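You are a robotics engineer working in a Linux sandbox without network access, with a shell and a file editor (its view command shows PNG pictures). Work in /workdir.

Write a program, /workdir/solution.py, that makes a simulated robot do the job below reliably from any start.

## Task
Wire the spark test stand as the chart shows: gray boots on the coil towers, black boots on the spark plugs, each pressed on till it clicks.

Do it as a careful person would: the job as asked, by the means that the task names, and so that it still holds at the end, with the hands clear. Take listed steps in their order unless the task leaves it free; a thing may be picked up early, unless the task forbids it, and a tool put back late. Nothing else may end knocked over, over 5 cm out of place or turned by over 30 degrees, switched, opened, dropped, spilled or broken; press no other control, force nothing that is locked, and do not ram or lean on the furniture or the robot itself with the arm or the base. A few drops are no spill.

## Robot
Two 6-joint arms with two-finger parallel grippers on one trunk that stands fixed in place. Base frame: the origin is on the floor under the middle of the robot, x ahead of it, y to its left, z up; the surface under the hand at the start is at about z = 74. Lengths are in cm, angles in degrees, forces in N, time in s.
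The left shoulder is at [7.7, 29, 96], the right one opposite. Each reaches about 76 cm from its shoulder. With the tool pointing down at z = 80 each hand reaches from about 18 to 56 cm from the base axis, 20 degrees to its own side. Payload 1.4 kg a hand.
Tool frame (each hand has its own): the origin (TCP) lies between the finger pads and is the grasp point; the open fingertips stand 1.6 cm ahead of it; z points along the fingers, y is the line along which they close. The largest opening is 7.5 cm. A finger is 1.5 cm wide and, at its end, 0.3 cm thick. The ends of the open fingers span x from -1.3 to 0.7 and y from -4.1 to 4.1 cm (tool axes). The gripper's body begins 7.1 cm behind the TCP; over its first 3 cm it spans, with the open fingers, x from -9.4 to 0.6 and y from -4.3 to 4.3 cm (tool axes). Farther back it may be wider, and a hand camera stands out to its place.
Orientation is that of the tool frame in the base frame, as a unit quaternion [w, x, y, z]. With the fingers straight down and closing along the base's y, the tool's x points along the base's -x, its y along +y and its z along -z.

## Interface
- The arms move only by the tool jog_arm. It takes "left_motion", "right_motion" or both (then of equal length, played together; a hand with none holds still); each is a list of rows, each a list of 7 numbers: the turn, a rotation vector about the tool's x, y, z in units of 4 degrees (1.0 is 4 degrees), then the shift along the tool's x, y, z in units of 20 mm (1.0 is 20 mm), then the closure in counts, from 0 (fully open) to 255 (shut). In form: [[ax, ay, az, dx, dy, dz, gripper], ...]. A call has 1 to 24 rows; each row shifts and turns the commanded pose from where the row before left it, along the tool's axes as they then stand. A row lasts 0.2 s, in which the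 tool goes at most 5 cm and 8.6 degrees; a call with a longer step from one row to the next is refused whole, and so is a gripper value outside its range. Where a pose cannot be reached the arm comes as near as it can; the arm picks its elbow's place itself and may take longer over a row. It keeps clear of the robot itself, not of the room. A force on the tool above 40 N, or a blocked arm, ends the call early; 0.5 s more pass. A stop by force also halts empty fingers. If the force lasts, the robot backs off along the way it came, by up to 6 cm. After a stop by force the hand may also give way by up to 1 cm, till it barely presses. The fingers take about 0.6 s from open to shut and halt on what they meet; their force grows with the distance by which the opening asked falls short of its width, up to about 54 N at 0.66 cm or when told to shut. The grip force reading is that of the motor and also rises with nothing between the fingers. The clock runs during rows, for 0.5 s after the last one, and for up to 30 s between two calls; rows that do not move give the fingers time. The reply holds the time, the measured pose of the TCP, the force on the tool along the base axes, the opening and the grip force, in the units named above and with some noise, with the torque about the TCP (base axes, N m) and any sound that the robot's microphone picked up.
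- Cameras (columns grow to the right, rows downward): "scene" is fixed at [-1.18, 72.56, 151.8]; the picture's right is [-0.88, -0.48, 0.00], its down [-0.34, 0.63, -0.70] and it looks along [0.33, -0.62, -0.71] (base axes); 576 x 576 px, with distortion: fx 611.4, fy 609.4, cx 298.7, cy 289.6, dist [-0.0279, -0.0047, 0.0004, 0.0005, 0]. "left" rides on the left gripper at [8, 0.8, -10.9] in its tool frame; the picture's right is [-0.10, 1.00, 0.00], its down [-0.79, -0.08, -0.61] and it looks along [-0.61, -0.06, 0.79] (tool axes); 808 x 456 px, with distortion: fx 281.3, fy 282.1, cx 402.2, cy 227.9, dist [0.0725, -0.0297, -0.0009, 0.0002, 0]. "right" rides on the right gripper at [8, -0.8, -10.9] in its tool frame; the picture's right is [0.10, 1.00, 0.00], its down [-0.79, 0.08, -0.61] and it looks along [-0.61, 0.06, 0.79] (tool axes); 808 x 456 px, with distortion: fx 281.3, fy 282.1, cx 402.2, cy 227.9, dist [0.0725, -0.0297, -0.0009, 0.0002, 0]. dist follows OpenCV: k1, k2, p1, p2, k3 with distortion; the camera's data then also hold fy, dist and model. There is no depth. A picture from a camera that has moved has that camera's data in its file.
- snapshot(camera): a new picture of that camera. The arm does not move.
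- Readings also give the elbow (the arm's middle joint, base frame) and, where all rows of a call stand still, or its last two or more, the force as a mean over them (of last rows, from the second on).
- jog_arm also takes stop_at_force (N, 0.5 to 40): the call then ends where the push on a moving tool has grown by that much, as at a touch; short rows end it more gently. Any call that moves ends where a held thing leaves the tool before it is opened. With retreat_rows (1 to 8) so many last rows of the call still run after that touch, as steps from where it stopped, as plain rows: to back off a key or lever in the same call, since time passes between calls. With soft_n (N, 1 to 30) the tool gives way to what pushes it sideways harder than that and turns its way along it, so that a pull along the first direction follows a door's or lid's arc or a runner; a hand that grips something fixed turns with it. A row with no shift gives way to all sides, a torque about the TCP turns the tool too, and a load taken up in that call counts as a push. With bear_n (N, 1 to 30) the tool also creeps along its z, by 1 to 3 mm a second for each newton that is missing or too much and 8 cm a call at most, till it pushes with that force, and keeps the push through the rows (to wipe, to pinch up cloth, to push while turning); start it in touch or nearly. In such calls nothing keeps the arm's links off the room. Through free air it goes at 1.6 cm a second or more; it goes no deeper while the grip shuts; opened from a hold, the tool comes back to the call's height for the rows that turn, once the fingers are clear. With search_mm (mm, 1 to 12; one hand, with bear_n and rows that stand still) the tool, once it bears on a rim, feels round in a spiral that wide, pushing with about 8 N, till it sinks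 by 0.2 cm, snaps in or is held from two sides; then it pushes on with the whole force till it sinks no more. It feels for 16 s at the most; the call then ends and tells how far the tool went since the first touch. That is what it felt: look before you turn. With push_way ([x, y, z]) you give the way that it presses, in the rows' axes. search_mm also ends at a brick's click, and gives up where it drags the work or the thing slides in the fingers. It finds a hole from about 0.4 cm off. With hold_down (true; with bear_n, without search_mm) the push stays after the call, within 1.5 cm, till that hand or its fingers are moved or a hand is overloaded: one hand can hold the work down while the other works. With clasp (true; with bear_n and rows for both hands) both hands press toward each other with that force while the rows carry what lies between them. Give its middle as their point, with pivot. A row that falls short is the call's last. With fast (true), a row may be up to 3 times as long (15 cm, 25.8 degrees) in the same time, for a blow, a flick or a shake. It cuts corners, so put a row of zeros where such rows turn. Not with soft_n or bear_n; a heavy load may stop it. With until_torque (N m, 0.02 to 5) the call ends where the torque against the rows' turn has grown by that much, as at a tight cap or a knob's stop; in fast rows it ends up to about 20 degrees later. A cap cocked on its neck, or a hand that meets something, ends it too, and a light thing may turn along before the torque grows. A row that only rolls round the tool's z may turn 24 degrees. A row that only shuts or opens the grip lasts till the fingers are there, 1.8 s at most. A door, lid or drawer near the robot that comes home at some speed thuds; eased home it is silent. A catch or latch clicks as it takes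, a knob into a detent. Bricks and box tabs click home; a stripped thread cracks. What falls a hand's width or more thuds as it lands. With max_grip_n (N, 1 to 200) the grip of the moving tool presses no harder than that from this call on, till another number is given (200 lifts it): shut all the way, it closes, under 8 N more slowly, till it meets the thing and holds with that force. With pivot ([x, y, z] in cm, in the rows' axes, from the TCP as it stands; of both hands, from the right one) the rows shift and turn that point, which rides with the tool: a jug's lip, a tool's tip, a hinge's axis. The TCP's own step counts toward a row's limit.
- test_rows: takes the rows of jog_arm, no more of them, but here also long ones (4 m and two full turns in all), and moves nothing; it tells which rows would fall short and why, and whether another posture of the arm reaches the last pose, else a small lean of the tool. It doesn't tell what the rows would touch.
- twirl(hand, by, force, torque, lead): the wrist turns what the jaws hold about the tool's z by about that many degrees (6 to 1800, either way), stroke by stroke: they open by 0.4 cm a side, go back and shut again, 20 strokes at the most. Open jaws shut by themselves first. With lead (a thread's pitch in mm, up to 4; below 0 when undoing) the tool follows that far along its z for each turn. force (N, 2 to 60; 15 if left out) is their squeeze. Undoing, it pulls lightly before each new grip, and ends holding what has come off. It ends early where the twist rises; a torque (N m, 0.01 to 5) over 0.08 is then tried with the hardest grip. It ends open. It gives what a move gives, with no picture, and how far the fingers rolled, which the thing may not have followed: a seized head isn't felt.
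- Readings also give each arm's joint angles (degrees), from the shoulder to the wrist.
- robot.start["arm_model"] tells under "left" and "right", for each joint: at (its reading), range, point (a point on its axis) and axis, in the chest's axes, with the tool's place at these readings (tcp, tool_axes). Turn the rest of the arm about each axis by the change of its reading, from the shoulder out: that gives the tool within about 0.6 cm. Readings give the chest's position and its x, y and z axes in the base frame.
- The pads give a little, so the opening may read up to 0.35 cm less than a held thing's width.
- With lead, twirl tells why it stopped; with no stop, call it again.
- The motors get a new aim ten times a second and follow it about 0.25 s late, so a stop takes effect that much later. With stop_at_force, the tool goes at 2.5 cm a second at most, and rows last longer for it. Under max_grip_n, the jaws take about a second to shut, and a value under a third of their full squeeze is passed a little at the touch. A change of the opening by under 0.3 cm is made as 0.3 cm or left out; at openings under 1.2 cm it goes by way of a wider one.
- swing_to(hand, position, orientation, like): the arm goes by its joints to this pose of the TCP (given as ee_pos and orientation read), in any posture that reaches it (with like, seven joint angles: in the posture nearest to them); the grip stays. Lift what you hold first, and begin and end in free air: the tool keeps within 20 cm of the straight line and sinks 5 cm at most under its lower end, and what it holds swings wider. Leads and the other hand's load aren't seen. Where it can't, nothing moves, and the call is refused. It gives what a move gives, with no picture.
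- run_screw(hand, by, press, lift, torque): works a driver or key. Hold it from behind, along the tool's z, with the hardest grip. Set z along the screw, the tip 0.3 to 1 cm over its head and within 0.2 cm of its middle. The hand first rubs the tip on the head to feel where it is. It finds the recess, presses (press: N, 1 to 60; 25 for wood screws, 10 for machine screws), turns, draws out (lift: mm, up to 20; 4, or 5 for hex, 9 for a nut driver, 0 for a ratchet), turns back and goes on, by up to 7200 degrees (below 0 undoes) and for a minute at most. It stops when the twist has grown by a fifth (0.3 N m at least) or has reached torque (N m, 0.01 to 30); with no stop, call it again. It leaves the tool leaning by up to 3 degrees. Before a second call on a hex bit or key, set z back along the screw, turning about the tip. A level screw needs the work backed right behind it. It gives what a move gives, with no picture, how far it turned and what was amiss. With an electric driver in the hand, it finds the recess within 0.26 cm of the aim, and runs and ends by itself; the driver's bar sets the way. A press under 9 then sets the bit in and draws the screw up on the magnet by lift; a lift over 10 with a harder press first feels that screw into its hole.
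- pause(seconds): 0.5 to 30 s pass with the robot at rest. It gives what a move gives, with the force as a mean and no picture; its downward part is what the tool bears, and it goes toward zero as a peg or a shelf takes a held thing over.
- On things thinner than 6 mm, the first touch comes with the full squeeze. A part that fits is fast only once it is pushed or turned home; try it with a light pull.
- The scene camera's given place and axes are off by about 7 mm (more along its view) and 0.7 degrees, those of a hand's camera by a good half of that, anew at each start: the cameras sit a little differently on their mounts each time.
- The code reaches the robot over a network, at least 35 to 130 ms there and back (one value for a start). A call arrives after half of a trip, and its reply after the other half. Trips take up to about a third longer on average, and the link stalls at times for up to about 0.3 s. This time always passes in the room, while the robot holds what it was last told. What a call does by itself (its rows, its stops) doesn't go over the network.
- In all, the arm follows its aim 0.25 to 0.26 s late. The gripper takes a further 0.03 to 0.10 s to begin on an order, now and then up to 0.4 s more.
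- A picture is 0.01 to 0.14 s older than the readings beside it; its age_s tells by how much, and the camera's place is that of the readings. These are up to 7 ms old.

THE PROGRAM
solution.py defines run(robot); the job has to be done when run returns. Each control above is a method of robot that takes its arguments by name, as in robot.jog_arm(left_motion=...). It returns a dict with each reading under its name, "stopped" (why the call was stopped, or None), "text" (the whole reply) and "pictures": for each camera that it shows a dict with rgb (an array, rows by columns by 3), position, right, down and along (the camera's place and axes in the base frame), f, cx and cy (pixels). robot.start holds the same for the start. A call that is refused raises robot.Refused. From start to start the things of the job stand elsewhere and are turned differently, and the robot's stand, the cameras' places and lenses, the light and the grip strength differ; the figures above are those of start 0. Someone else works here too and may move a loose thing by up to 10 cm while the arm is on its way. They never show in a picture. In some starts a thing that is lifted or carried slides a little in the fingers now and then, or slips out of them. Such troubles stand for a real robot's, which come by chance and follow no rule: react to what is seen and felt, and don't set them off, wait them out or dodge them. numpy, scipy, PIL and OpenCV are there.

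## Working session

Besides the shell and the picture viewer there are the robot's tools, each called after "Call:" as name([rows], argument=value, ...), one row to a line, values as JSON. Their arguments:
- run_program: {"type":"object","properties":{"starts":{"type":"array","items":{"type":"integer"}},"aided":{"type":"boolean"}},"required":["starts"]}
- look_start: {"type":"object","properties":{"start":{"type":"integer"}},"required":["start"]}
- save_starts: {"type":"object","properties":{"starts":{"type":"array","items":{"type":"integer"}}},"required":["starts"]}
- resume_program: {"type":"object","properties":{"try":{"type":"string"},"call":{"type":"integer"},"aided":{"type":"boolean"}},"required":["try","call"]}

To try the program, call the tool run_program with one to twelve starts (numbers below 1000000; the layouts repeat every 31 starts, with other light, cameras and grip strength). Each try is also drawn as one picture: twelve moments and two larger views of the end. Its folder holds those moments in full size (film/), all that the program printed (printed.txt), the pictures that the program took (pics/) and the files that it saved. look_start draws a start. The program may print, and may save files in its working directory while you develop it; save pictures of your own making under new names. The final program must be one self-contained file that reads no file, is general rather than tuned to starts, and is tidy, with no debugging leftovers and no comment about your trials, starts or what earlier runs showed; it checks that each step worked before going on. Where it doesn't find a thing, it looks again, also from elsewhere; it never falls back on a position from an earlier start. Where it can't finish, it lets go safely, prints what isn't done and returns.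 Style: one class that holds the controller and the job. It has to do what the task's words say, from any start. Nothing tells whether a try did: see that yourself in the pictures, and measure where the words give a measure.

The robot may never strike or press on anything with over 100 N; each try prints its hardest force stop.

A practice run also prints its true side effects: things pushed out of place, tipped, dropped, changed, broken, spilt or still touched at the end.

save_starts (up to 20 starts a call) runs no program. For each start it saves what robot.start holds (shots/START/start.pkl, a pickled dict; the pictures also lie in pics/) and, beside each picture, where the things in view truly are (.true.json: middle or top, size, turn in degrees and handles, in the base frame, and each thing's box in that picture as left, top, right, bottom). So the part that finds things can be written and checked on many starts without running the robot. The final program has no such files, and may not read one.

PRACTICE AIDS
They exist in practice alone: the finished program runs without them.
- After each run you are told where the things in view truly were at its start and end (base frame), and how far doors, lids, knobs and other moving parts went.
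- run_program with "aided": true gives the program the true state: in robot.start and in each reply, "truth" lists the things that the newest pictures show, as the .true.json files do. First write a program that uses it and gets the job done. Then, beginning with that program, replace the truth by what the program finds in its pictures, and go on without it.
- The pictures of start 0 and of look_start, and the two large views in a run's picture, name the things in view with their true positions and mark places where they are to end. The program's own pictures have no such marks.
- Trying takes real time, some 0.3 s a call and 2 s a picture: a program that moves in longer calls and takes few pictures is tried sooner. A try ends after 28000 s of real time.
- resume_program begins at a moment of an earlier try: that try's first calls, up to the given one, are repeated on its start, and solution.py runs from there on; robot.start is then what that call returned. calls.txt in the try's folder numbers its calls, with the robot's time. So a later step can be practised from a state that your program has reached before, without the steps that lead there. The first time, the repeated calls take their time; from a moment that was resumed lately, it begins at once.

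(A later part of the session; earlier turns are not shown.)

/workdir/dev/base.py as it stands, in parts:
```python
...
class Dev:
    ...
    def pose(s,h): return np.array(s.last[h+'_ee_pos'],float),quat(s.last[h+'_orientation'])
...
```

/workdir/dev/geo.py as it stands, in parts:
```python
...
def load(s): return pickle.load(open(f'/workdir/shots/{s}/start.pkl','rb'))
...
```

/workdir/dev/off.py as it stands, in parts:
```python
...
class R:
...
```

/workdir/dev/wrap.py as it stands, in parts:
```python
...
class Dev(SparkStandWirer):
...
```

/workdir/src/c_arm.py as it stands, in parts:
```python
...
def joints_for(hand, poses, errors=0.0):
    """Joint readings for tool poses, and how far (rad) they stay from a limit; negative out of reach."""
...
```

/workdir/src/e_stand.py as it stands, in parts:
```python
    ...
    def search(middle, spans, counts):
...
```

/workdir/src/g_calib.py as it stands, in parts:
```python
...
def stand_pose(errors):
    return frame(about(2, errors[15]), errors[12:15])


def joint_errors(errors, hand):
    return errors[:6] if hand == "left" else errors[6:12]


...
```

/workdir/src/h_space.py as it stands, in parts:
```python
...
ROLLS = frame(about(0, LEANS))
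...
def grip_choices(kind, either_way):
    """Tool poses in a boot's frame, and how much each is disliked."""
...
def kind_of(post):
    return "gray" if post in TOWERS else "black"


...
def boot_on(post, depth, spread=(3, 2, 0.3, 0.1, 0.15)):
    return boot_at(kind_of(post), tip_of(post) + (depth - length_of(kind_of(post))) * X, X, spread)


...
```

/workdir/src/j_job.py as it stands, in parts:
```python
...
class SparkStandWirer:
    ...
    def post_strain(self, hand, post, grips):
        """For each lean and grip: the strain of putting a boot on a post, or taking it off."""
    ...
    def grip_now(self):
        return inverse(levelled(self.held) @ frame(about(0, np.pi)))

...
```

View /workdir/dev/z.png

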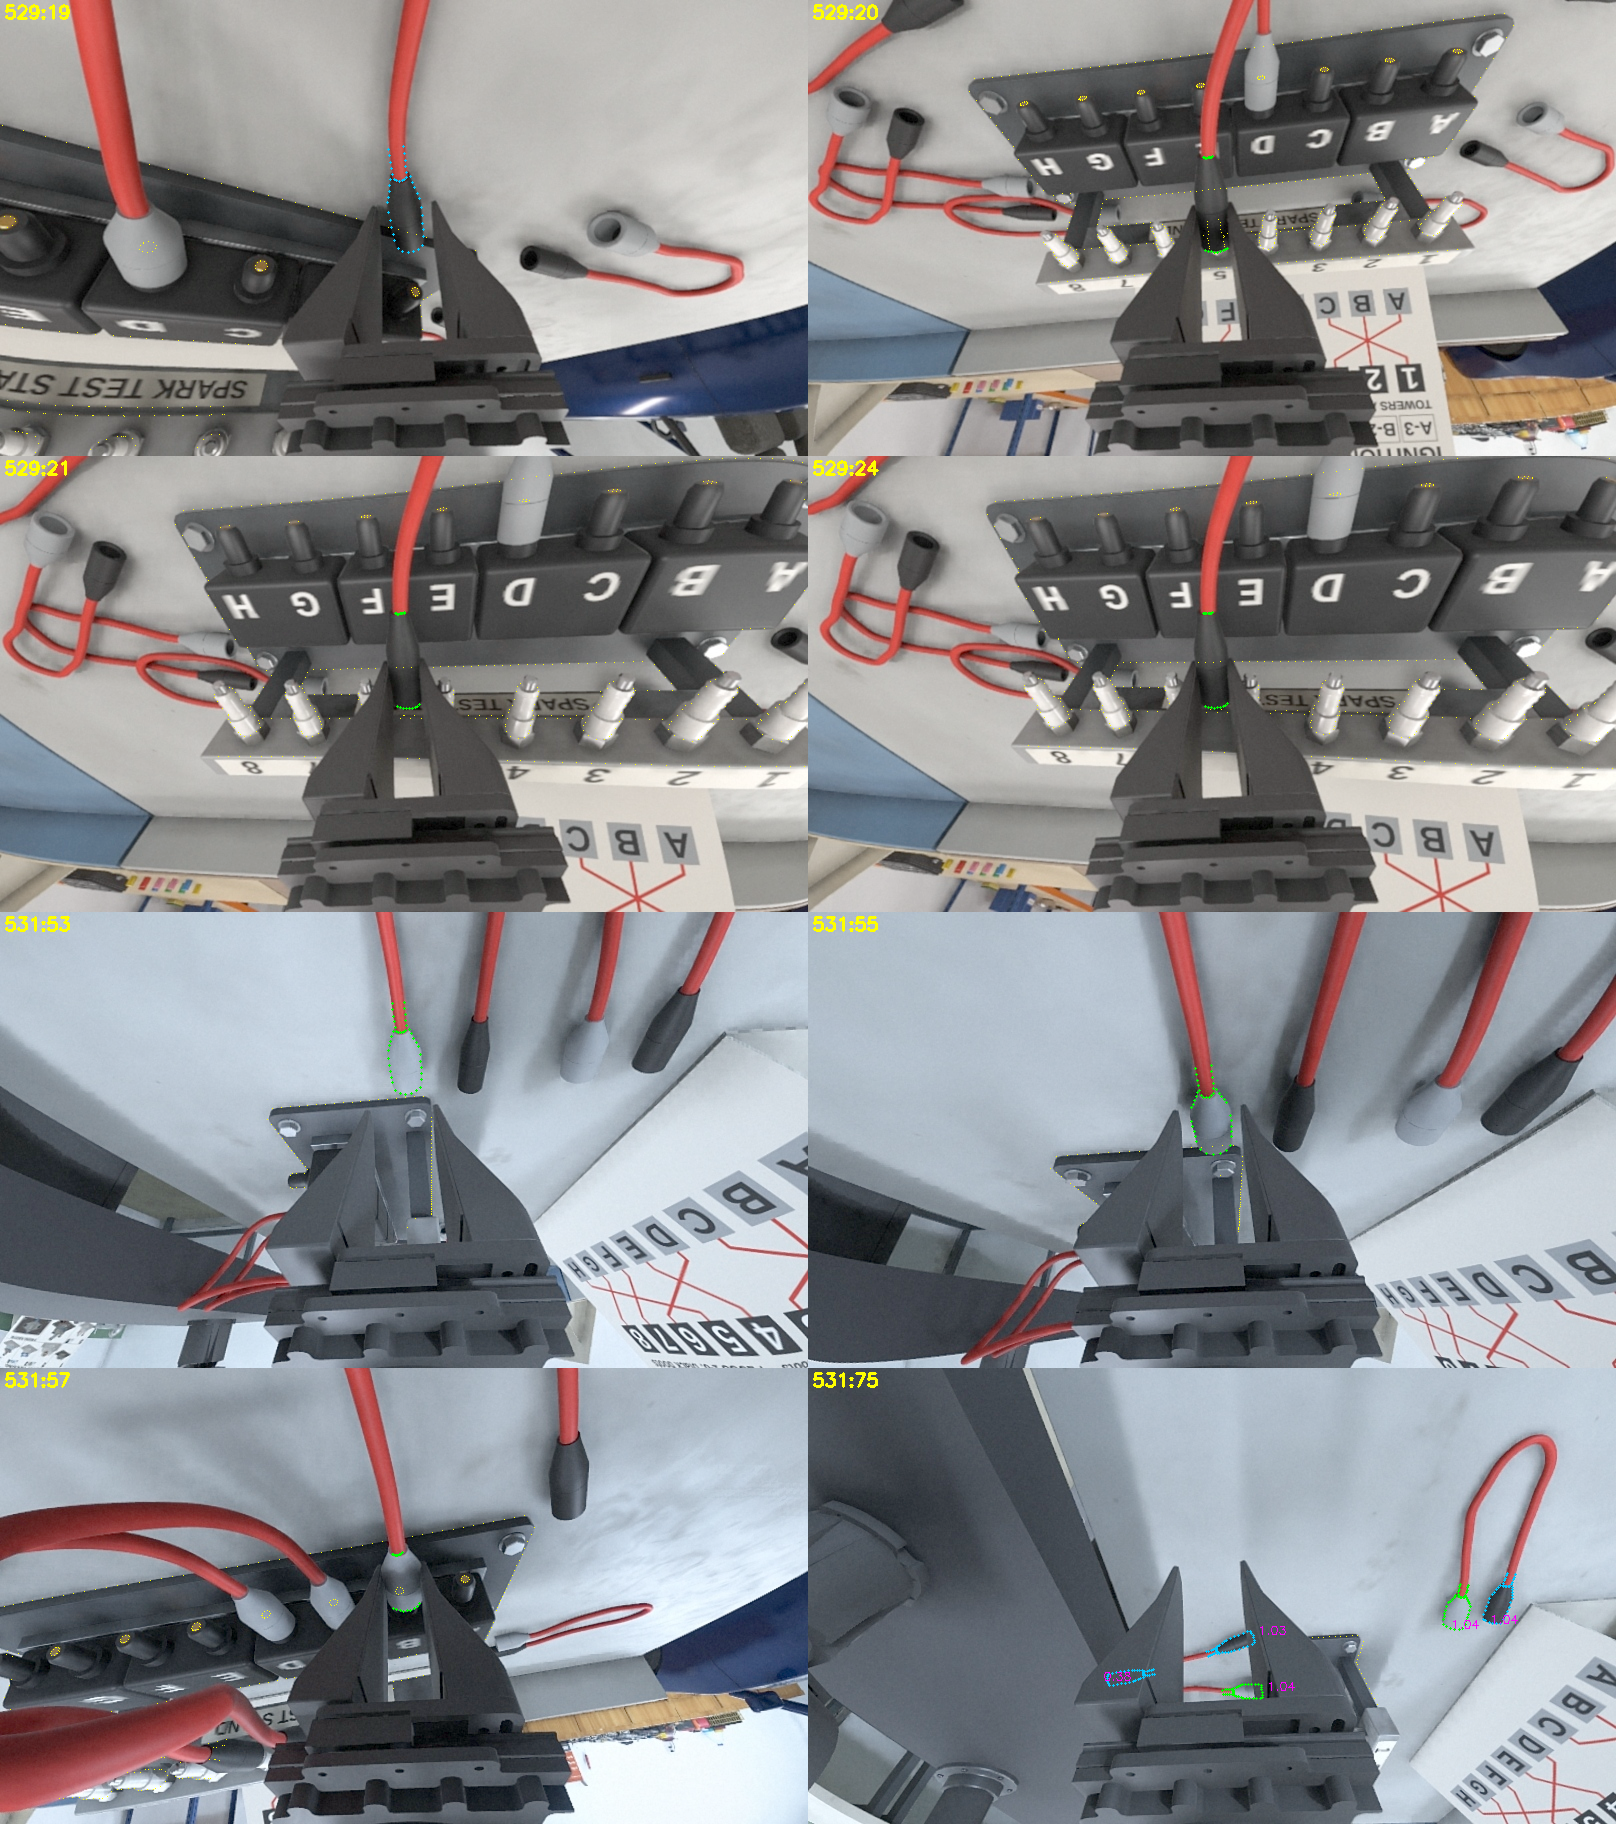

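```bash
cd /workdir; cat src/a_head.py src/c_arm.py src/d_hand.py src/h_space.py
```

```text
import itertools
from contextlib import suppress
from copy import copy
from types import SimpleNamespace

import cv2
import numpy as np
from scipy.ndimage import minimum_filter
from scipy.spatial import KDTree
from scipy.spatial.transform import Rotation

cv2.setNumThreads(1)
X, Y, Z = np.eye(3)
TABLE = 74.0


# ---------------------------------------------------------------- geometry

def unit(v):
    v = np.asarray(v, float)
    return v / np.maximum(np.linalg.norm(v, axis=-1, keepdims=True), 1e-12)


def turn(vector):
    """Rotation matrix of a rotation vector in radians."""
    return cv2.Rodrigues(np.asarray(vector, float))[0]


def turn_of(matrix):
    return Rotation.from_matrix(matrix).as_rotvec()


def frame(rotation=np.eye(3), origin=(0, 0, 0)):
    pose = np.tile(np.eye(4), np.broadcast_shapes(np.shape(rotation)[:-2], np.shape(origin)[:-1]) + (1, 1))
    pose[..., :3, :3], pose[..., :3, 3] = rotation, origin
    return pose


def inverse(pose):
    return frame(pose[:3, :3].T, -pose[:3, :3].T @ pose[:3, 3])


def apply(pose, points):
    return np.asarray(points, float) @ pose[:3, :3].T + pose[:3, 3]


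def nudge(step):
    """Small motion: rotation vector, then shift."""
    return frame(turn(step[:3]), step[3:6])


def step_of(pose):
    return np.r_[turn_of(pose[:3, :3]), pose[:3, 3]]


def across(axis):
    """Two unit vectors square to an axis; the first one is level."""
    first = unit(np.cross(Z if abs(axis[2]) < 0.99 else X, axis))
    return first, np.cross(axis, first)


# --------------------------------------------------------------- kinematics

HANDS = {"left": 1, "right": -1}
DOWN = np.diag([-1.0, 1.0, -1.0])
BASE = np.array([6.0, 30.0, 96.0])
WRIST = np.array([-4.42, 0.0, -16.62])
SHOULDER, UPPER_ARM, FOREARM, LINK, CROOK = 2.0, 26.4, 25.22, 7.4, np.radians(13.76)
STIFFNESS = 100 * np.array([400, 600, 600, 24, 15, 10.0])  # N cm per rad
LIMITS = np.radians([[-148, 173], [-88, 118], [2, 175], [-88, 85], [2, 178], [-118, 118]])


def about(axis, angles):
    """Rotation matrices about a coordinate axis (0, 1 or 2), for any array of angles."""
    angles = np.asarray(angles, float)
    i, j = (axis + 1) % 3, (axis + 2) % 3
    matrices = np.zeros(angles.shape + (3, 3))
    matrices[..., axis, axis] = 1
    matrices[..., i, i] = matrices[..., j, j] = np.cos(angles)
    matrices[..., j, i], matrices[..., i, j] = np.sin(angles), -np.sin(angles)
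    return matrices


def attitude(yaw=0.0, pitch=0.0, roll=0.0):
    """Tool axes: fingers down, tipped ahead by pitch, leant about the heading by roll (degrees)."""
    return about(2, np.radians(yaw)) @ about(0, np.radians(roll)) @ about(1, -np.radians(pitch)) @ DOWN


def mirrored(hand, poses):
    """The right arm is the mirror image of the left one."""
    flip = np.array([1, HANDS[hand], 1, 1])
    return poses * flip * flip[:, None]


def joints_for(hand, poses, errors=0.0):
    """Joint readings for tool poses, and how far (rad) they stay from a limit; negative out of reach."""
    poses = mirrored(hand, poses)
    wrist = poses[..., :3, 3] + poses[..., :3, :3] @ WRIST - BASE
    azimuth = np.arctan2(wrist[..., 1], wrist[..., 0])
    local = about(2, -azimuth) @ poses[..., :3, :3] @ DOWN
    dip = np.arctan2(local[..., 0, 2], local[..., 2, 2])
    out = np.hypot(wrist[..., 0], wrist[..., 1]) - SHOULDER + LINK * np.sin(dip)
    up = wrist[..., 2] + LINK * np.cos(dip)
    cosine = (out ** 2 + up ** 2 - UPPER_ARM ** 2 - FOREARM ** 2) / (2 * UPPER_ARM * FOREARM)
    bend = np.arccos(np.clip(cosine, -1, 1))
    lift = np.arctan2(out, up) - np.arctan2(FOREARM * np.sin(bend), UPPER_ARM + FOREARM * np.cos(bend))
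    joints = np.stack([-azimuth, lift, bend + CROOK, np.pi + dip - lift - bend - CROOK,
                       np.arccos(np.clip(local[..., 1, 2], -1, 1)),
                       np.arctan2(local[..., 1, 0], local[..., 1, 1])], axis=-1) - errors
    room = np.minimum(joints - LIMITS[:, 0], LIMITS[:, 1] - joints).min(axis=-1)
    return joints, np.minimum(room, 3 * (0.97 - cosine))


def chain(hand, joints):
    """Tool pose for joint angles, with each joint's axis and a point on it."""
    heading = about(2, -joints[0])
    slopes = np.cumsum(joints[1:4]) - [0, CROOK, 0]
    links = np.array([UPPER_ARM, FOREARM, LINK])[:, None] * np.stack([np.sin(slopes), 0 * slopes, np.cos(slopes)], 1)
    knees = BASE + np.cumsum(np.vstack([SHOULDER * X, links]), axis=0) @ heading.T
    dipped = heading @ about(1, slopes[2] - np.pi)
    leant = dipped @ about(0, joints[4] - np.pi / 2)
    axes = leant @ about(2, joints[5]) @ DOWN
    flip = np.array([1, HANDS[hand], 1])
    spins = np.array([-Z, heading[:, 1], heading[:, 1], heading[:, 1], dipped[:, 0], leant[:, 2]])
    return (mirrored(hand, frame(axes, knees[3] - axes @ WRIST)), spins * flip * HANDS[hand],
            np.vstack([BASE, knees, knees[3]]) * flip)


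def yielding(hand, joints, point, force):
    """How far the soft joints must be commanded beyond their angles to exert a force at a point."""
    _, spins, origins = chain(hand, joints)
    return np.cross(spins, point - origins) @ force / STIFFNESS


def joint_path(hand, stops, stride):
    """Joint angles from stop to stop, in steps that shift the tool by a stride at most."""
    path = []
    for start, end in zip(stops, stops[1:]):
        poses = [chain(hand, joints)[0] for joints in np.linspace(start, end, 9)]
        turns, shifts = 8 * np.linalg.norm([step_of(inverse(a) @ b).reshape(2, 3) for a, b in zip(poses, poses[1:])],
                                           axis=2).max(axis=0)
        path += list(np.linspace(start, end, int(max(shifts / stride, turns / 0.12, abs(end - start).max() / 0.11)) + 2)[1:])
    return path


# -------------------------------------------------------------------- hand

FINGER_BACK = 0.68
FINGER = np.array([[1.36, -0.87, 0.25], [-1.38, -3.0, 0.75], [-5.3, -7.1, 2.45], [-7.1, -9.4, 2.45]])  # z, x, thickness


def finger_corners(gap, side):
    """Corners of a finger's cross-sections, from the tip to the root."""
    return np.array([[(x, side * (gap / 2 + y), z) for x in (FINGER_BACK, front) for y in (0, thickness)]
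                     for z, front, thickness in FINGER])


def hand_mask(view, gap):
    """Where the hand shows in its own camera; the view's pose is in the tool frame."""
    solids = [np.array(list(itertools.product((-9.4, 0.8), (-4.5, 4.5), (-10.0, -6.2))))]
    for side in (1, -1):
        corners = finger_corners(gap, side)
        solids += [corners[:2], corners[1:]]
    return covered(view, solids)


def finger_edges(view, gap):
    """Points on the fingers' outlines, their pixels, normals and the signs of their contrast."""
    outer = [(FINGER_BACK, 0.25, 1.36), (FINGER_BACK, 0.754, -1.38), (FINGER_BACK, 1.72, -3.67)]
    tip = [(FINGER_BACK, 0, 1.36), (FINGER_BACK, 0.25, 1.36)]
    inner = [(-0.87, 0.01, 1.31), (-2.59, 0.07, -0.7), (-4.17, 0.14, -3.3)]
    lines = [(outer, (14, 22), -Y), (tip, (3,), -Z), (inner, (8, 10), Y)]
    points, tangents, inward = [], [], []
    for side, (line, counts, way) in itertools.product((1, -1), lines):
        line = (np.array(line) + [0, gap / 2, 0]) * [1, side, 1]
        for start, end, count in zip(line, line[1:], counts):
            points.append(start + np.linspace(0.15, 0.85, count)[:, None] * (end - start))
            tangents.append(np.tile(unit(end - start), (count, 1)))
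            inward.append(np.tile(way * [1, side, 1], (count, 1)))
    points = np.vstack(points)
    pixels, normals = normals_in(view, points, np.vstack(tangents))
    return points, pixels, normals, -np.sign(((project(view, points + 0.05 * np.vstack(inward)) - pixels) * normals).sum(1))


def find_mount(shots, nominal):
    """The camera's true place on the tool, from the fingers' outlines in (view, gap) pairs."""
    shifts = np.array(list(itertools.product(*(np.arange(-r, r + 0.01, r / 11) for r in (1.2, 1.2, 2.2)))))
    score = 0
    for view, gap in shots:
        view.pose = nominal
        points, _, normals, signs = (part[::3] for part in finger_edges(view, gap))
        level = cv2.GaussianBlur(np.log(view.light + 15), (0, 0), 1.5)
        slope = np.dstack([cv2.Sobel(level, cv2.CV_32F, 1, 0), cv2.Sobel(level, cv2.CV_32F, 0, 1)])
        pixels = to_pixels(view, apply(inverse(nominal), points)[None] - shifts[:, None])
        score = score + np.tanh((sample(slope, pixels) * normals).sum(2) * signs).sum(1)
    mount = nominal @ frame(origin=shifts[score.argmax()])
    prior = np.diag(np.repeat((0.006, 0.6), 3) ** -2.0)
    for reach in (5, 3):
        parts = []
        for view, gap in shots:
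            view.pose = mount
            points, pixels, normals, signs = finger_edges(view, gap)
            parts.append((-motion_jacobian(view, mount, points, normals),
                          *edge_peaks(view.light, pixels, normals, signs, reach, view.red)))
        step, _, weight = settle(*map(np.vstack, zip(*parts)), (2, 2, 1.5, 1, 1, 0.7, 0.7), prior,
                                 step_of(inverse(mount) @ nominal), np.zeros(6))
        mount = mount @ nudge(step)
    return mount, float((weight > 0.5).mean())


# --------------------------------------------------------------- clearance
# Obstacles are balls (x, y, z, radius) in the stand's frame.

HEIGHTS = np.array([-1.4, 0.0, 1.4, 3.3, 4.5, 5.2, 10.2, 10.3])  # above the TCP
THICKNESS = np.array([0.25, 0.5, 0.75, 1.55, 2.1, 2.4, 2.45, 1.5])  # of a finger there
CAMERA_BOX = np.array([8.85, 0.8, -12.0]) + np.array(list(itertools.product((-1.25, 1.25), repeat=3))) @ np.array(
    [[-0.79, -0.08, -0.61], [-0.1, 1.0, 0.0], [-0.61, -0.06, 0.79]])
PLATFORM = np.array([[-20.0, -42.0, 81.0], [16.0, 42.0, 86.0]])


def row_of_balls(start, end, radius):
    count = int(np.linalg.norm(np.subtract(end, start)) / 0.8) + 2
    return np.c_[np.linspace(start, end, count), np.full(count, radius)]


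def stand_balls():
    rows = [((x, -15.4, z), (x, 15.4, z), 0.35) for x, z in ((2.77, 5.25), (2.77, 2.5), (6.37, 5.25))]
    rows += [((x, -16.5, z), (x, 16.5, z), 0.5) for x in (10.95, 11.95) for z in (9.3, 11.3)]
    rows += [((0.0, -19.2, 0.3), (0.0, 19.2, 0.3), 0.3)]
    for side in (1, -1):
        rows += [((0, side * y, 0.3), (12.6, side * y, 0.3), 0.3) for y in (17.5, 19.2)]
        rows += [((2.77, side * 15.4, z), (6.37, side * 15.4, z), 0.35) for z in (2.5, 5.25)]
        rows += [((11.45, side * 15, 1), (11.45, side * 15, 8.8), 1.15)]
        rows += [((x, side * 18.1, 0.4), (x, side * 18.1, 0.5), 0.75) for x in (1.1, 11.3)]
    for y in COLUMNS:
        rows += [((0.55, y, TOWER_Z), (2, y, TOWER_Z), 0.62), ((6.2, y, PLUG_Z), (6.3, y, PLUG_Z), 0.3),
                 ((6.9, y, PLUG_Z), (8, y, PLUG_Z), 0.47), ((8.7, y, PLUG_Z), (10, y, PLUG_Z), 0.7)]
    return np.vstack([row_of_balls(*row) for row in rows])


def chart_balls(pose):
    face = on_chart(*np.meshgrid(np.linspace(-19.5, 19.5, 14), np.arange(1.5, 30, 3))) + [1.5, 0, -1]
    centres = apply(pose, np.vstack([face, list(itertools.product((5, 8, 11, 14), (-19.5, 19.5), [0]))]))
    return np.c_[centres, np.full(len(centres), 2.0)]


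def boot_balls(boot, cable=3.0):
    """Balls that fill a boot and a piece of its cable."""
    stations = np.r_[np.arange(-cable, 0, 0.7), np.linspace(0.3, length_of(boot.kind) - 0.7, 6)]
    return np.c_[along(boot, stations), np.interp(stations, *PROFILE[boot.kind].T, left=CABLE)]


def cable_balls(view, boot):
    """Balls for the cables that the view shows on the table around a boot."""
    spots = at_height(view, np.argwhere(view.red & ~view.hidden)[:, ::-1], CABLE)
    spots = np.unique(np.rint(3 * spots[np.linalg.norm(spots - along(boot, 2.5), axis=1) < 4]), axis=0) / 3
    return np.c_[spots[:, :2], np.tile([0.5, 0.12], (len(spots), 1))]


def ball_clearance(poses, gap, balls, shutting=False):
    """For each tool pose, about how far the hand stays from the nearest ball, as it is or while it shuts."""
    if len(poses) > 400:
        return np.concatenate([ball_clearance(part, gap, balls, shutting) for part in np.array_split(poses, 4)])
    middle = poses[:, :3, 3].mean(axis=0)
    balls = balls[np.linalg.norm(balls[:, :3] - middle, axis=1) < 19 + np.abs(poses[:, :3, 3] - middle).max()]
    if not len(balls):
        return np.full(len(poses), 9.0)
    local = ((balls[None, :, :3] - poses[:, None, :3, 3]) @ poses[:, :3, :3]).astype(np.float32)
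    back, aside, height = local[..., 0], np.abs(local[..., 1]), -local[..., 2]
    outer = np.maximum(gap / 2 + np.interp(height, HEIGHTS, THICKNESS), 4.3 * (height > 6.7) * (height < 10.3))
    inner = gap / 2 - 0.25 * (height > 3.9)
    blade, root = 0.74 * (-back - 2.0 - 0.86 * height), 0.96 * (2.34 - 0.29 * back - height)  # the finger's sloping front
    hand = np.maximum.reduce([np.minimum(blade, root), -back - np.where(height < 10.3, 9.7, 7.6), back - FINGER_BACK,
                              aside - outer, HEIGHTS[0] - height, np.minimum(inner - aside, 6.7 - height) - 9 * shutting])
    camera = np.maximum.reduce([np.abs(back - 5.3) - 5.3, aside - 2.2, np.abs(height - 12) - 2])
    return (np.minimum(hand, camera) - balls[:, 3]).min(axis=1)


def hand_corners(poses, hand, gap):
    """The hand's outermost corners at each tool pose, the camera's first."""
    corners = np.vstack([CAMERA_BOX * [1, HANDS[hand], 1], finger_corners(gap, 1).reshape(-1, 3),
                         finger_corners(gap, -1).reshape(-1, 3),
                         list(itertools.product((-9.8, 0.7), (-4.3, 4.3), (-7.1, -10.1))), [(4, 0, -10), (2, 0, -14)],
                         list(itertools.product((-8.5, 0), (-4, 4), (-19, -26)))])
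    return corners @ np.swapaxes(poses[:, :3, :3], 1, 2) + poses[:, None, :3, 3]


def body_clearance(corners):
    """For each set of the hand's corners in the base frame, its distance from the robot's platform and shoulders."""
    platform = np.maximum(PLATFORM[0] - corners, corners - PLATFORM[1]).max(axis=2)
    camera = corners[:, :8].mean(axis=1)
    shoulder = np.linalg.norm(np.c_[camera[:, 0], abs(camera[:, 1]), camera[:, 2]] - BASE, axis=1)
    return np.minimum.reduce([platform[:, :8].min(axis=1), platform[:, 8:].min(axis=1) - 0.6, shoulder - 8.5])


def off_body(hand, joints, gap):
    """Joint angles for the tool moved ahead or up as little as it takes to stay off the robot's body."""
    shifts = np.multiply.outer(np.arange(0, 7, 0.25), [X, Z, unit(X + Z)]).reshape(-1, 3)
    poses = frame(origin=shifts) @ chain(hand, joints)[0]
    first = (body_clearance(hand_corners(poses, hand, gap)) > 0.7).argmax()
    return joints_for(hand, poses[first])[0] if first else joints


def shortfall(values, wanted):
    return np.maximum(1 - values / wanted, 0) ** 2


# ------------------------------------------------------------------- grips

OPENING = {"gray": 3.2, "black": 2.9, "cable": 2.1}
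SQUEEZED = {"gray": (1.0, 1.5), "black": (1.35, 2.0)}  # the openings that a loose boot gives under the full grip
STATION = {"gray": 2.7, "black": 3.3}  # where the pads best hold a boot
SEATED = {"gray": 1.75, "black": 2.2}  # how deep a post goes into a boot that has clicked
LEANS = np.radians([0, 7, -7, 14, -14, 22, -22, 32, -32])
ROLLS = frame(about(0, LEANS))
SIDESTEPS = np.array([0, 0.25, -0.25, 0.5, -0.5])


def grip_choices(kind, either_way):
    """Tool poses in a boot's frame, and how much each is disliked."""
    yaw, pitch, shift, depth = np.array(list(itertools.product(
        (0, 180)[:1 + either_way], (-10, -4, 1, 5, 9, 13, 17, 22, 27, 32, 38, 45),
        (-0.9, -0.6, -0.3, 0), (0.7, 1.0)))).T
    axes = attitude(yaw, pitch)
    pads = np.stack([np.full_like(depth, -0.2), 0 * depth, depth], axis=1)
    origins = (STATION[kind] + shift)[:, None] * X - (axes @ pads[:, :, None])[..., 0]
    return frame(axes, origins), yaw / 400 + 0.1 * ((pitch - 17) / 20) ** 2 + 0.4 * shift ** 2 + 1.2 * (depth - 0.7) ** 2


def pinch_choices(lead):
    """Tool poses that pinch a lead's cable near its bend, the points pinched, and how much each is disliked."""
    node, yaw, swing, pitch, lean = np.array(list(itertools.product(
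        range(9, 42, 2), (0, 180), (0, 22, -22), (0, 12, 24, 36, 48), (0, 5, -5, 10, -10)))).T
    ways = unit(lead.points[node + 2] - lead.points[node - 2])
    axes = attitude(np.degrees(np.arctan2(ways[:, 1], ways[:, 0])) + yaw + swing, pitch, lean)
    straight = np.linalg.norm(lead.points[node + 3] - lead.points[node - 3], axis=1) / (6 * STEP)
    dislike = (((node - 25) / 18) ** 2 + 3 * (1 - straight) + 2 * ways[:, 2] ** 4
               + (swing / 30) ** 2 + (pitch / 70) ** 2 + (lean / 30) ** 2)
    return frame(axes, lead.points[node] - 0.3 * axes[..., 2]), node, dislike


def off_table(poses, gap, height):
    """Tool poses, each raised as far as it takes to keep the fingertips at a height."""
    tips = np.vstack([finger_corners(gap, side)[0] for side in (1, -1)])
    lowest = (poses[..., 2, :3] @ tips.T).min(axis=-1) + poses[..., 2, 3]
    return frame(origin=np.multiply.outer(np.maximum(height - lowest, 0), Z)) @ poses


def boot_pose(middle, heading):
    """The pose of a level boot, from where its middle is."""
    return frame(about(2, heading), middle) @ frame(origin=-2.1 * X)


def heading_of(boot):
    return np.arctan2(boot.pose[1, 0], boot.pose[0, 0])


def side_of(post):
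    return 1 if tip_of(post)[1] > 0 else -1


def hand_at(y):
    return "left" if y > 0 else "right"


def kind_of(post):
    return "gray" if post in TOWERS else "black"


def tip_of(post):
    if post in TOWERS:
        return np.array([0, COLUMNS[TOWERS.index(post)], TOWER_Z])
    return np.array([PLUG_X, COLUMNS[PLUGS.index(post)], PLUG_Z])


def boot_on(post, depth, spread=(3, 2, 0.3, 0.1, 0.15)):
    return boot_at(kind_of(post), tip_of(post) + (depth - length_of(kind_of(post))) * X, X, spread)


def levelled(boot):
    """A boot's pose, rolled so that its y is level."""
    return frame(np.column_stack([boot.pose[:3, 0], *across(boot.pose[:3, 0])]), boot.pose[:3, 3])


def lifted(poses, lean_axes, height):
    return frame(poses[..., :3, :3], poses[..., :3, 3] + height * lean_axes[..., :3, 2])


def gripped(boot):
    """A boot in the tool's frame, as the fingers centre it between them."""
    return boot_at(boot.kind, boot.pose[:3, 3] * [1, 0, 1], unit(boot.pose[:3, 0] * [1, 0, 1]), np.ones(5))
```

```bash
cd /workdir; cat dev/wrap.py; cat mk.sh
```

```text
# ================= development wrapper
import pickle, time, os, traceback
np.set_printoptions(precision=2, suppress=True, linewidth=220, legacy='1.25')
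DEG = np.repeat([57.3, 1], 3)
def W(*a):
    with open('log.txt', 'a') as f: print(*a, file=f)
class Counting:
    def __init__(s, r): s.r = r; s.n = 0; s.start = r.start; s.Refused = r.Refused; s.pic = None
    def jog_arm(s, **k):
        s.n += 1; r = s.r.jog_arm(**k)
        x = [l for l in r['text'].split('\n') if not l.startswith(('t:', 'left_', 'right_', 'chest')) and 'joints allow' not in l and not l.startswith('stops so far')]
        if x or r['stopped']: W('      !! call', s.n, r['stopped'], x)
        return r
    def swing_to(s, **k):
        s.n += 1; W('      !! swing', s.n); return s.r.swing_to(**k)
    def snapshot(s, **k):
        s.n += 1; r = s.r.snapshot(**k); s.pic = r['pictures'][k['camera']]; s.truth = r.get('truth'); return r
def bdesc(b):
    a = b.pose[:3, 0]
    return f"{b.kind[0]}{along(b, length_of(b.kind) / 2)} yaw{np.degrees(np.arctan2(a[1], a[0])):.0f} up{np.degrees(np.arcsin(a[2])):.0f} m{getattr(b, 'merit', 0):.2f}"
def pdesc(T):
    R = T[:3, :3] @ DOWN; e = Rotation.from_matrix(R).as_euler('ZXY', degrees=True)
    return f"{T[:3, 3]} y{e[0]:.0f} l{e[1]:.0f} p{-e[2]:.0f}"
FITS = []
_fit = fit_boot
def fit_boot(view, boot):
    f = _fit(view, boot); FITS.append((view.pose, boot, f)); return f
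class Dev(SparkStandWirer):
    shot = 0; pending = None; quiet = False; op = -1
    def flush(s):
        if s.pending:
            d = s.pending; d['fits'] = FITS[-3:] if len(FITS) <= 3 else []; d['loose'] = s.loose if len(FITS) > 3 else []
            pickle.dump(d, open(f"v{d['n']:03d}.pkl", 'wb'))
        FITS.clear(); s.pending = None
    def look(s, view=None, gap=None, place=True):
        s.flush(); before = s.tool(); t = time.time()
        v = super().look(view, gap, place); s.shot += 1; v.share = getattr(v, 'share', -1)
        p = dict(s.robot.pic); p['rgb'] = cv2.imencode('.jpg', p['rgb'], [1, 97])[1]
        s.pending = dict(n=s.shot, pic=p, pose=v.pose.copy(), hand=s.hand, mount=s.mount[s.hand], gap=s.gap(), depths=dict(s.depths), held=s.held, expected=before @ s.mount[s.hand], truth=getattr(s.robot, "truth", None), errors=s.errors.copy(), share=v.share)
        W(f"    look {s.shot} c{s.robot.n} {s.hand[0]} share {v.share:.2f} at {pdesc(s.tool())} corr {(s.tool() - before)[:3, 3]} {np.degrees(turn_of(s.tool()[:3, :3] @ before[:3, :3].T))} gap {s.gap()} cpu {time.time() - t:.1f}")
        return v
    def drive(s, stops, *a, **k):
        ok = super().drive(stops, *a, **k); s.drives = getattr(s, 'drives', 0) + 1
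        if s.quiet is not False:
            h = s.hand; R = s.tool()[:3, :3] @ s.held.pose[:3, 0]
            W(f"      c{s.robot.n} mouth {s.mouth(s.quiet)} ax {np.degrees(R[1:])} F {s.reply[h + '_force']} lag {(s.aim[h] - s.reading(h))[:3, 3]} gap {s.gap()}")
        elif getattr(s, 'goal', None) is not None: s.tr.append(str((s.tool() - s.goal)[:3, 3]))
        return ok
    def reach(s, goal, *a, **k):
        s.goal, s.tr = goal, []; r = super().reach(goal, *a, **k); s.goal = None
        W(f"    reach c{s.robot.n} {pdesc(goal)} {' '.join(s.tr)} F {s.reply[s.hand + '_force']}"); return r
    def travel(s, goal, *a, **k):
        super().travel(goal, *a, **k); W(f"    travel c{s.robot.n} t{s.reply['t']:.0f} {s.hand[0]} {pdesc(goal)} err {(s.tool() - goal)[:3, 3]} q {np.degrees(s.joints()).round()}")
    def slide(s, post, rolled, depth, most):
        W('    slide', post, round(depth, 2)); s.quiet = post
        try: return super().slide(post, rolled, depth, most)
        finally: s.quiet = False
    def plan(s, boot, *a, **k):
        t = time.time(); p = super().plan(boot, *a, **k)
        W(f"    plan {bdesc(boot)} -> {p.hand} cost {p.cost:.2f} grip {pdesc(p.roll @ p.grip)} cpu {time.time() - t:.1f}"); return p
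    def survey(s, *a, **k):
        t = time.time(); v = super().survey(*a, **k); W('    loose', '; '.join(map(bdesc, s.loose))); s.views = v; return v
    def find_lead(s, post):
        l = super().find_lead(post); s.flush()
        pickle.dump(dict(best=l, lying=s.lying, loose=s.loose, shots=list(range(s.shot - len(s.views) + 1, s.shot + 1))), open(f'leads{s.shot:03d}.pkl', 'wb')); s.views = None
        W(f"    # LEAD look {s.shot} {bdesc(l.boots.get('gray') or l.boots['black'])} wing {'gray' in l.boots and wing_of(l)} crossed {is_crossed(l)} ends {len(l.boots)} others {len(s.lying)}"); return l
    def find_black(s, lead):
        b = super().find_black(lead); s.views = None; W(f"    # BLACK look {s.shot} {bdesc(b)}"); return b
    def lay_down(s, *a):
        W('    # LAY', a); super().lay_down(*a)
    def uncross(s, lead):
        r = super().uncross(lead); W('    # UNCROSS', r); return r
    def plan_pinch(s, lead):
        p = super().plan_pinch(lead); W(f"    # PINCHPLAN cost {p.cost:.2f} {pdesc(p.pose)}"); return p
    def pinch(s, lead, plan):
        W(f"    # PINCH look {s.shot + 1}"); return super().pinch(lead, plan)
    def draw(s, boot, plan):
        W('    # DRAW', bdesc(boot), plan.shift, plan.hand, round(plan.cost, 2), pdesc(plan.pose)); super().draw(boot, plan)
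    def inspect(s):
        s.flush(); s.op += 1; W(f'== op {s.op} inspect look {s.shot + 1}')
        super().inspect(); W('    # INSPECT', ' '.join(f"{k}:{v:.2f}" for k, v in sorted(s.depths.items())))
    def follow(s, stops):
        try: super().follow(stops)
        finally:
            if s.held: W(f"    follow c{s.robot.n} {pdesc(s.tool())} F {s.reply[s.hand + '_force']} gap {s.gap()}")
    def open_to(s, gap):
        if gap == 0 and FITS: W('    boot', bdesc(FITS[-1][2]), s.versus(FITS[-1][2]))
        super().open_to(gap)
        if gap == 0: W('    squeeze gap', s.gap(), s.reply[s.hand + '_gripper_force'])
    def see_on(s, post):
        try: return super().see_on(post)
        finally: W('    seen', post, bdesc(FITS[-1][2]), 'mouth', along(FITS[-1][2], length_of(kind_of(post))) - tip_of(post))
    def let_go(s):
        import sys
        W('    # NOTE', f'c{s.robot.n} look {s.shot}', sys.exc_info()[1]); s.notes = getattr(s, 'notes', 0) + 1
        if s.notes >= 12: raise KeyboardInterrupt
        super().let_go()
    def calibrate_hands(s):
        if not RESUME: super().calibrate_hands()
    def versus(s, b):
        T = s.robot.truth
        if not T: return ''
        T = [t for t in (T['things'] if isinstance(T, dict) else T) if t['name'] == b.kind + ' boot']
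        if not T: return ''
        b = carried(stand_pose(s.errors), b); c = along(b, length_of(b.kind) / 2); t = min(T, key=lambda t: np.linalg.norm(c - t['centre']))
        return f"| est-true {c - t['centre']} up {np.degrees(np.arcsin(b.pose[2, 0])):.1f} tilt {t.get('tilt')}"
    def check_held(s, post):
        old = s.held; super().check_held(post); g = s.grip_now(); s.pending['held'] = s.held; s.pending['held0'] = old
        W(f"    held {'COVERED' if old is s.held else 'moved'} {np.linalg.norm(along(old, 4.5) - along(s.held, 4.5)):.2f} grip {pdesc(g)} mouth {apply(s.tool(), along(s.held, length_of(s.held.kind)))} {s.versus(carried(s.tool(), s.held))}")
    def wire(s, lead, posts):
        s.turn = getattr(s, 'turn', 0) + 1
        if s.turn <= getattr(s, 'skip', 0): return
        s.flush(); s.views = None
        pickle.dump({k: v for k, v in s.__dict__.items() if k not in ('robot', 'reply')} | dict(calls=s.robot.n), open(f'ck{s.op + 1:02d}.pkl', 'wb'))
        super().wire(lead, posts)
    def move(s, lead, post):
        s.flush(); s.op += 1
        W(f"== op {s.op} {lead}->{post} c{s.robot.n} t{s.reply['t']:.0f} real {time.time() - s.t0:.0f}")
        if s.op >= STOP: raise KeyboardInterrupt
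        super().move(lead, post)
def run(robot):
    r = Counting(robot)
    try:
        if RESUME:
            d = Dev.__new__(Dev); d.__dict__.update(pickle.load(open(RESUME, 'rb'))); d.robot, d.reply, r.n = r, robot.start, d.calls
            if 'left_ee_pos' not in d.reply: d.reply = robot.pause(seconds=0.5); r.n += 1
            d.t0 = time.time(); d.skip, d.turn = d.turn - 1, 0; d.run()
        else:
            d = Dev(r); d.t0 = time.time(); d.run()
    except KeyboardInterrupt: pass
    except Exception:
        W(traceback.format_exc()); print(traceback.format_exc().split('\n')[-2])
    d.flush(); W('== end', d.reply['t'], time.time() - d.t0); print('op', getattr(d, 'op', None), 't', d.reply['t'], 'real', round(time.time() - d.t0), len(d.depths), 'on')
#!/bin/bash
# [EXP=file] mk.sh STOP [RESUME]
cd /workdir; cat src/*.py dev/wrap.py $EXP > solution.py; echo "STOP = ${1:-99}; RESUME = '${2}'" >> solution.py; python -c "import ast;ast.parse(open('solution.py').read())"
```

```bash
cd /workdir/dev; cat > t82.py <<'EOF'
exec(open('/workdir/dev/off.py').read())
import glob,re
d=Dev(R())
for f in sorted(glob.glob('/workdir/runs/037_*/log.txt')):
    m=re.search(r'runs/(\d+)_start(\d+)',f); out=[]; post=None; look=None; first=False
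    for line in open(f):
        a=re.match(r'== op \d+ (\w)->(\w)',line)
        if a: post=a.group(2); first=True
        a=re.match(r'\s+look (\d+)',line)
        if a: look=int(a.group(1))
        if line.startswith('    held') and first:
            first=False
            e=pickle.load(open(os.path.dirname(f)+f'/v{look:03d}.pkl','rb'))
            d.errors=e['errors']; d.hand=e['hand']; d.depths=e['depths']; d.held=e['held']; h=d.hand
            s=d.post_strain(h,post,d.grip_now()[None]).min()
            least=d.post_strain(h,post,grip_choices(kind_of(post),False)[0]).min()
            room=joints_for(h,stand_pose(d.errors)@boot_on(post,0).pose@ROLLS@d.grip_now(),joint_errors(d.errors,h))[1][0]
            if s>0.4 or room<0.12: out.append(f'{post}:{s:.1f}/{least:.1f} r{room:.2f}')
    print(m.group(2),round(d.errors[12],1),' '.join(out))
EOF
python t82.py
```

```text
529 41.2 5:1.9/0.0 r-0.49
530 30.3 D:1.0/1.2 r0.74 C:0.8/0.6 r0.86 B:1.2/1.4 r0.95 A:1.3/0.9 r1.03 F:0.4/0.4 r0.65 G:0.5/0.2 r0.55 H:1.0/0.4 r0.51
531 31.6 5:0.0/0.0 r-0.38 B:6.2/0.2 r1.01 E:1.1/0.2 r0.76 F:1.3/0.2 r0.61 G:0.5/0.2 r0.56
542 36.0 
547 36.3 
549 30.9 E:0.7/0.6 r0.85 F:0.6/0.4 r0.72 G:0.6/0.5 r0.63 H:0.9/0.5 r0.55
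552 31.2 E:0.7/0.2 r0.97 F:0.6/0.2 r0.91
554 36.3 
555 30.3 D:1.0/0.9 r0.92 C:1.1/1.3 r0.78 B:3.1/1.7 r0.67 A:1.5/1.1 r0.66
557 35.0 
```

```bash
cd /workdir/dev; cat > t83.py <<'EOF'
exec(open('/workdir/dev/off.py').read())
d=Dev(R())
for s,look,post in ((529,20,'5'),(529,21,'5')):
    e=pickle.load(open(f'/workdir/runs/037_start{s}/v{look:03d}.pkl','rb'))
    d.errors=e['errors']; d.hand=e['hand']; d.depths=e['depths']; d.held=e['held']; h=d.hand
    print(d.post_strain(h,post,d.grip_now()[None]).ravel(), d.errors[12:])
    for dep in (-1.3,0,2.2):
        j,r=joints_for(h,stand_pose(d.errors)@boot_on(post,dep).pose@ROLLS@d.grip_now(),joint_errors(d.errors,h)); print(dep,r,np.degrees(j[0]))
EOF
python t83.py; grep -n "D->5" -A22 ../runs/037_start531/log.txt | cut -c1-170 | sed -n 14,34p
```

```text
[142.11 247.43  69.3  389.12  24.65 599.85   3.26 940.32   1.93] [41.25  3.23 73.95 -0.03]
-1.3 [-0.23 -0.61  0.07 -1.    0.24 -1.47  0.4  -2.07  0.57] [32.53 75.29 13.88 95.36 89.   34.36]
0 [-0.49 -0.86 -0.13 -1.26  0.16 -1.73  0.33 -2.33  0.51] [31.78 75.59 13.88 95.08 89.03 33.62]
2.2 [-0.94 -1.31 -0.58 -1.71 -0.25 -2.18  0.1  -2.79  0.4 ] [30.59 76.08 13.88 94.63 89.09 32.43]
[161.   271.4   83.11 418.1   33.44 634.39   5.75 981.07   2.38] [41.22  3.28 73.93 -0.02]
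-1.3 [-0.3  -0.67  0.02 -1.07  0.2  -1.53  0.36 -2.13  0.53] [32.33 75.55 13.75 96.18 88.39 34.23]
0 [-0.56 -0.93 -0.2  -1.32  0.11 -1.79  0.29 -2.39  0.47] [31.6  75.84 13.75 95.92 88.44 33.49]
2.2 [-1.01 -1.38 -0.66 -1.78 -0.33 -2.25  0.02 -2.85  0.35] [30.41 76.32 13.75 95.48 88.52 32.31]
82-    plan b[-4.07  6.61  0.88] yaw24 up0 m0.00 -> left cost 0.90 grip [2.11 0.   0.98] y-0 l0 p5 cpu 0.8
83-    plan b[-9.07 10.61  0.88] yaw24 up0 m0.00 -> right cost 0.37 grip [3.17 0.   1.01] y-0 l0 p-4 cpu 0.7
84-    plan b[-5.57 10.61  0.88] yaw24 up0 m0.00 -> left cost 0.35 grip [2.78 0.   1.  ] y-0 l0 p1 cpu 0.7
85-    # DRAW b[-3.07 10.61  0.98] yaw24 up-1 m1.04 (-2.5, 0, 0) left 0.13 [-7.45  8.7   1.72] y24 l0 p-4
86-    # PINCH look 18
87-    travel c60 t108 l [-7.45  8.7   5.72] y24 l0 p-4 err [ 0.08 -0.15 -0.1 ] q [ 53.  36. 101.  46.  87.  74.]
88-    look 18 c61 l share 0.87 at [-7.52  8.76  5.57] y24 l-0 p-4 corr [-0.14  0.22 -0.04] [ 0.02 -0.43  0.1 ] gap 2.1 cpu 1.8
89-    reach c62 [-7.45  8.7   2.52] y24 l0 p-4 [ 0.04  0.03 -0.02] F [-1.6, 1.4, 1.2]
90-    squeeze gap 0.55 52.7
91-    follow c66 [-7.44  8.73  3.85] y24 l-0 p-4 F [0.3, -0.8, -1.3] gap 0.55
```

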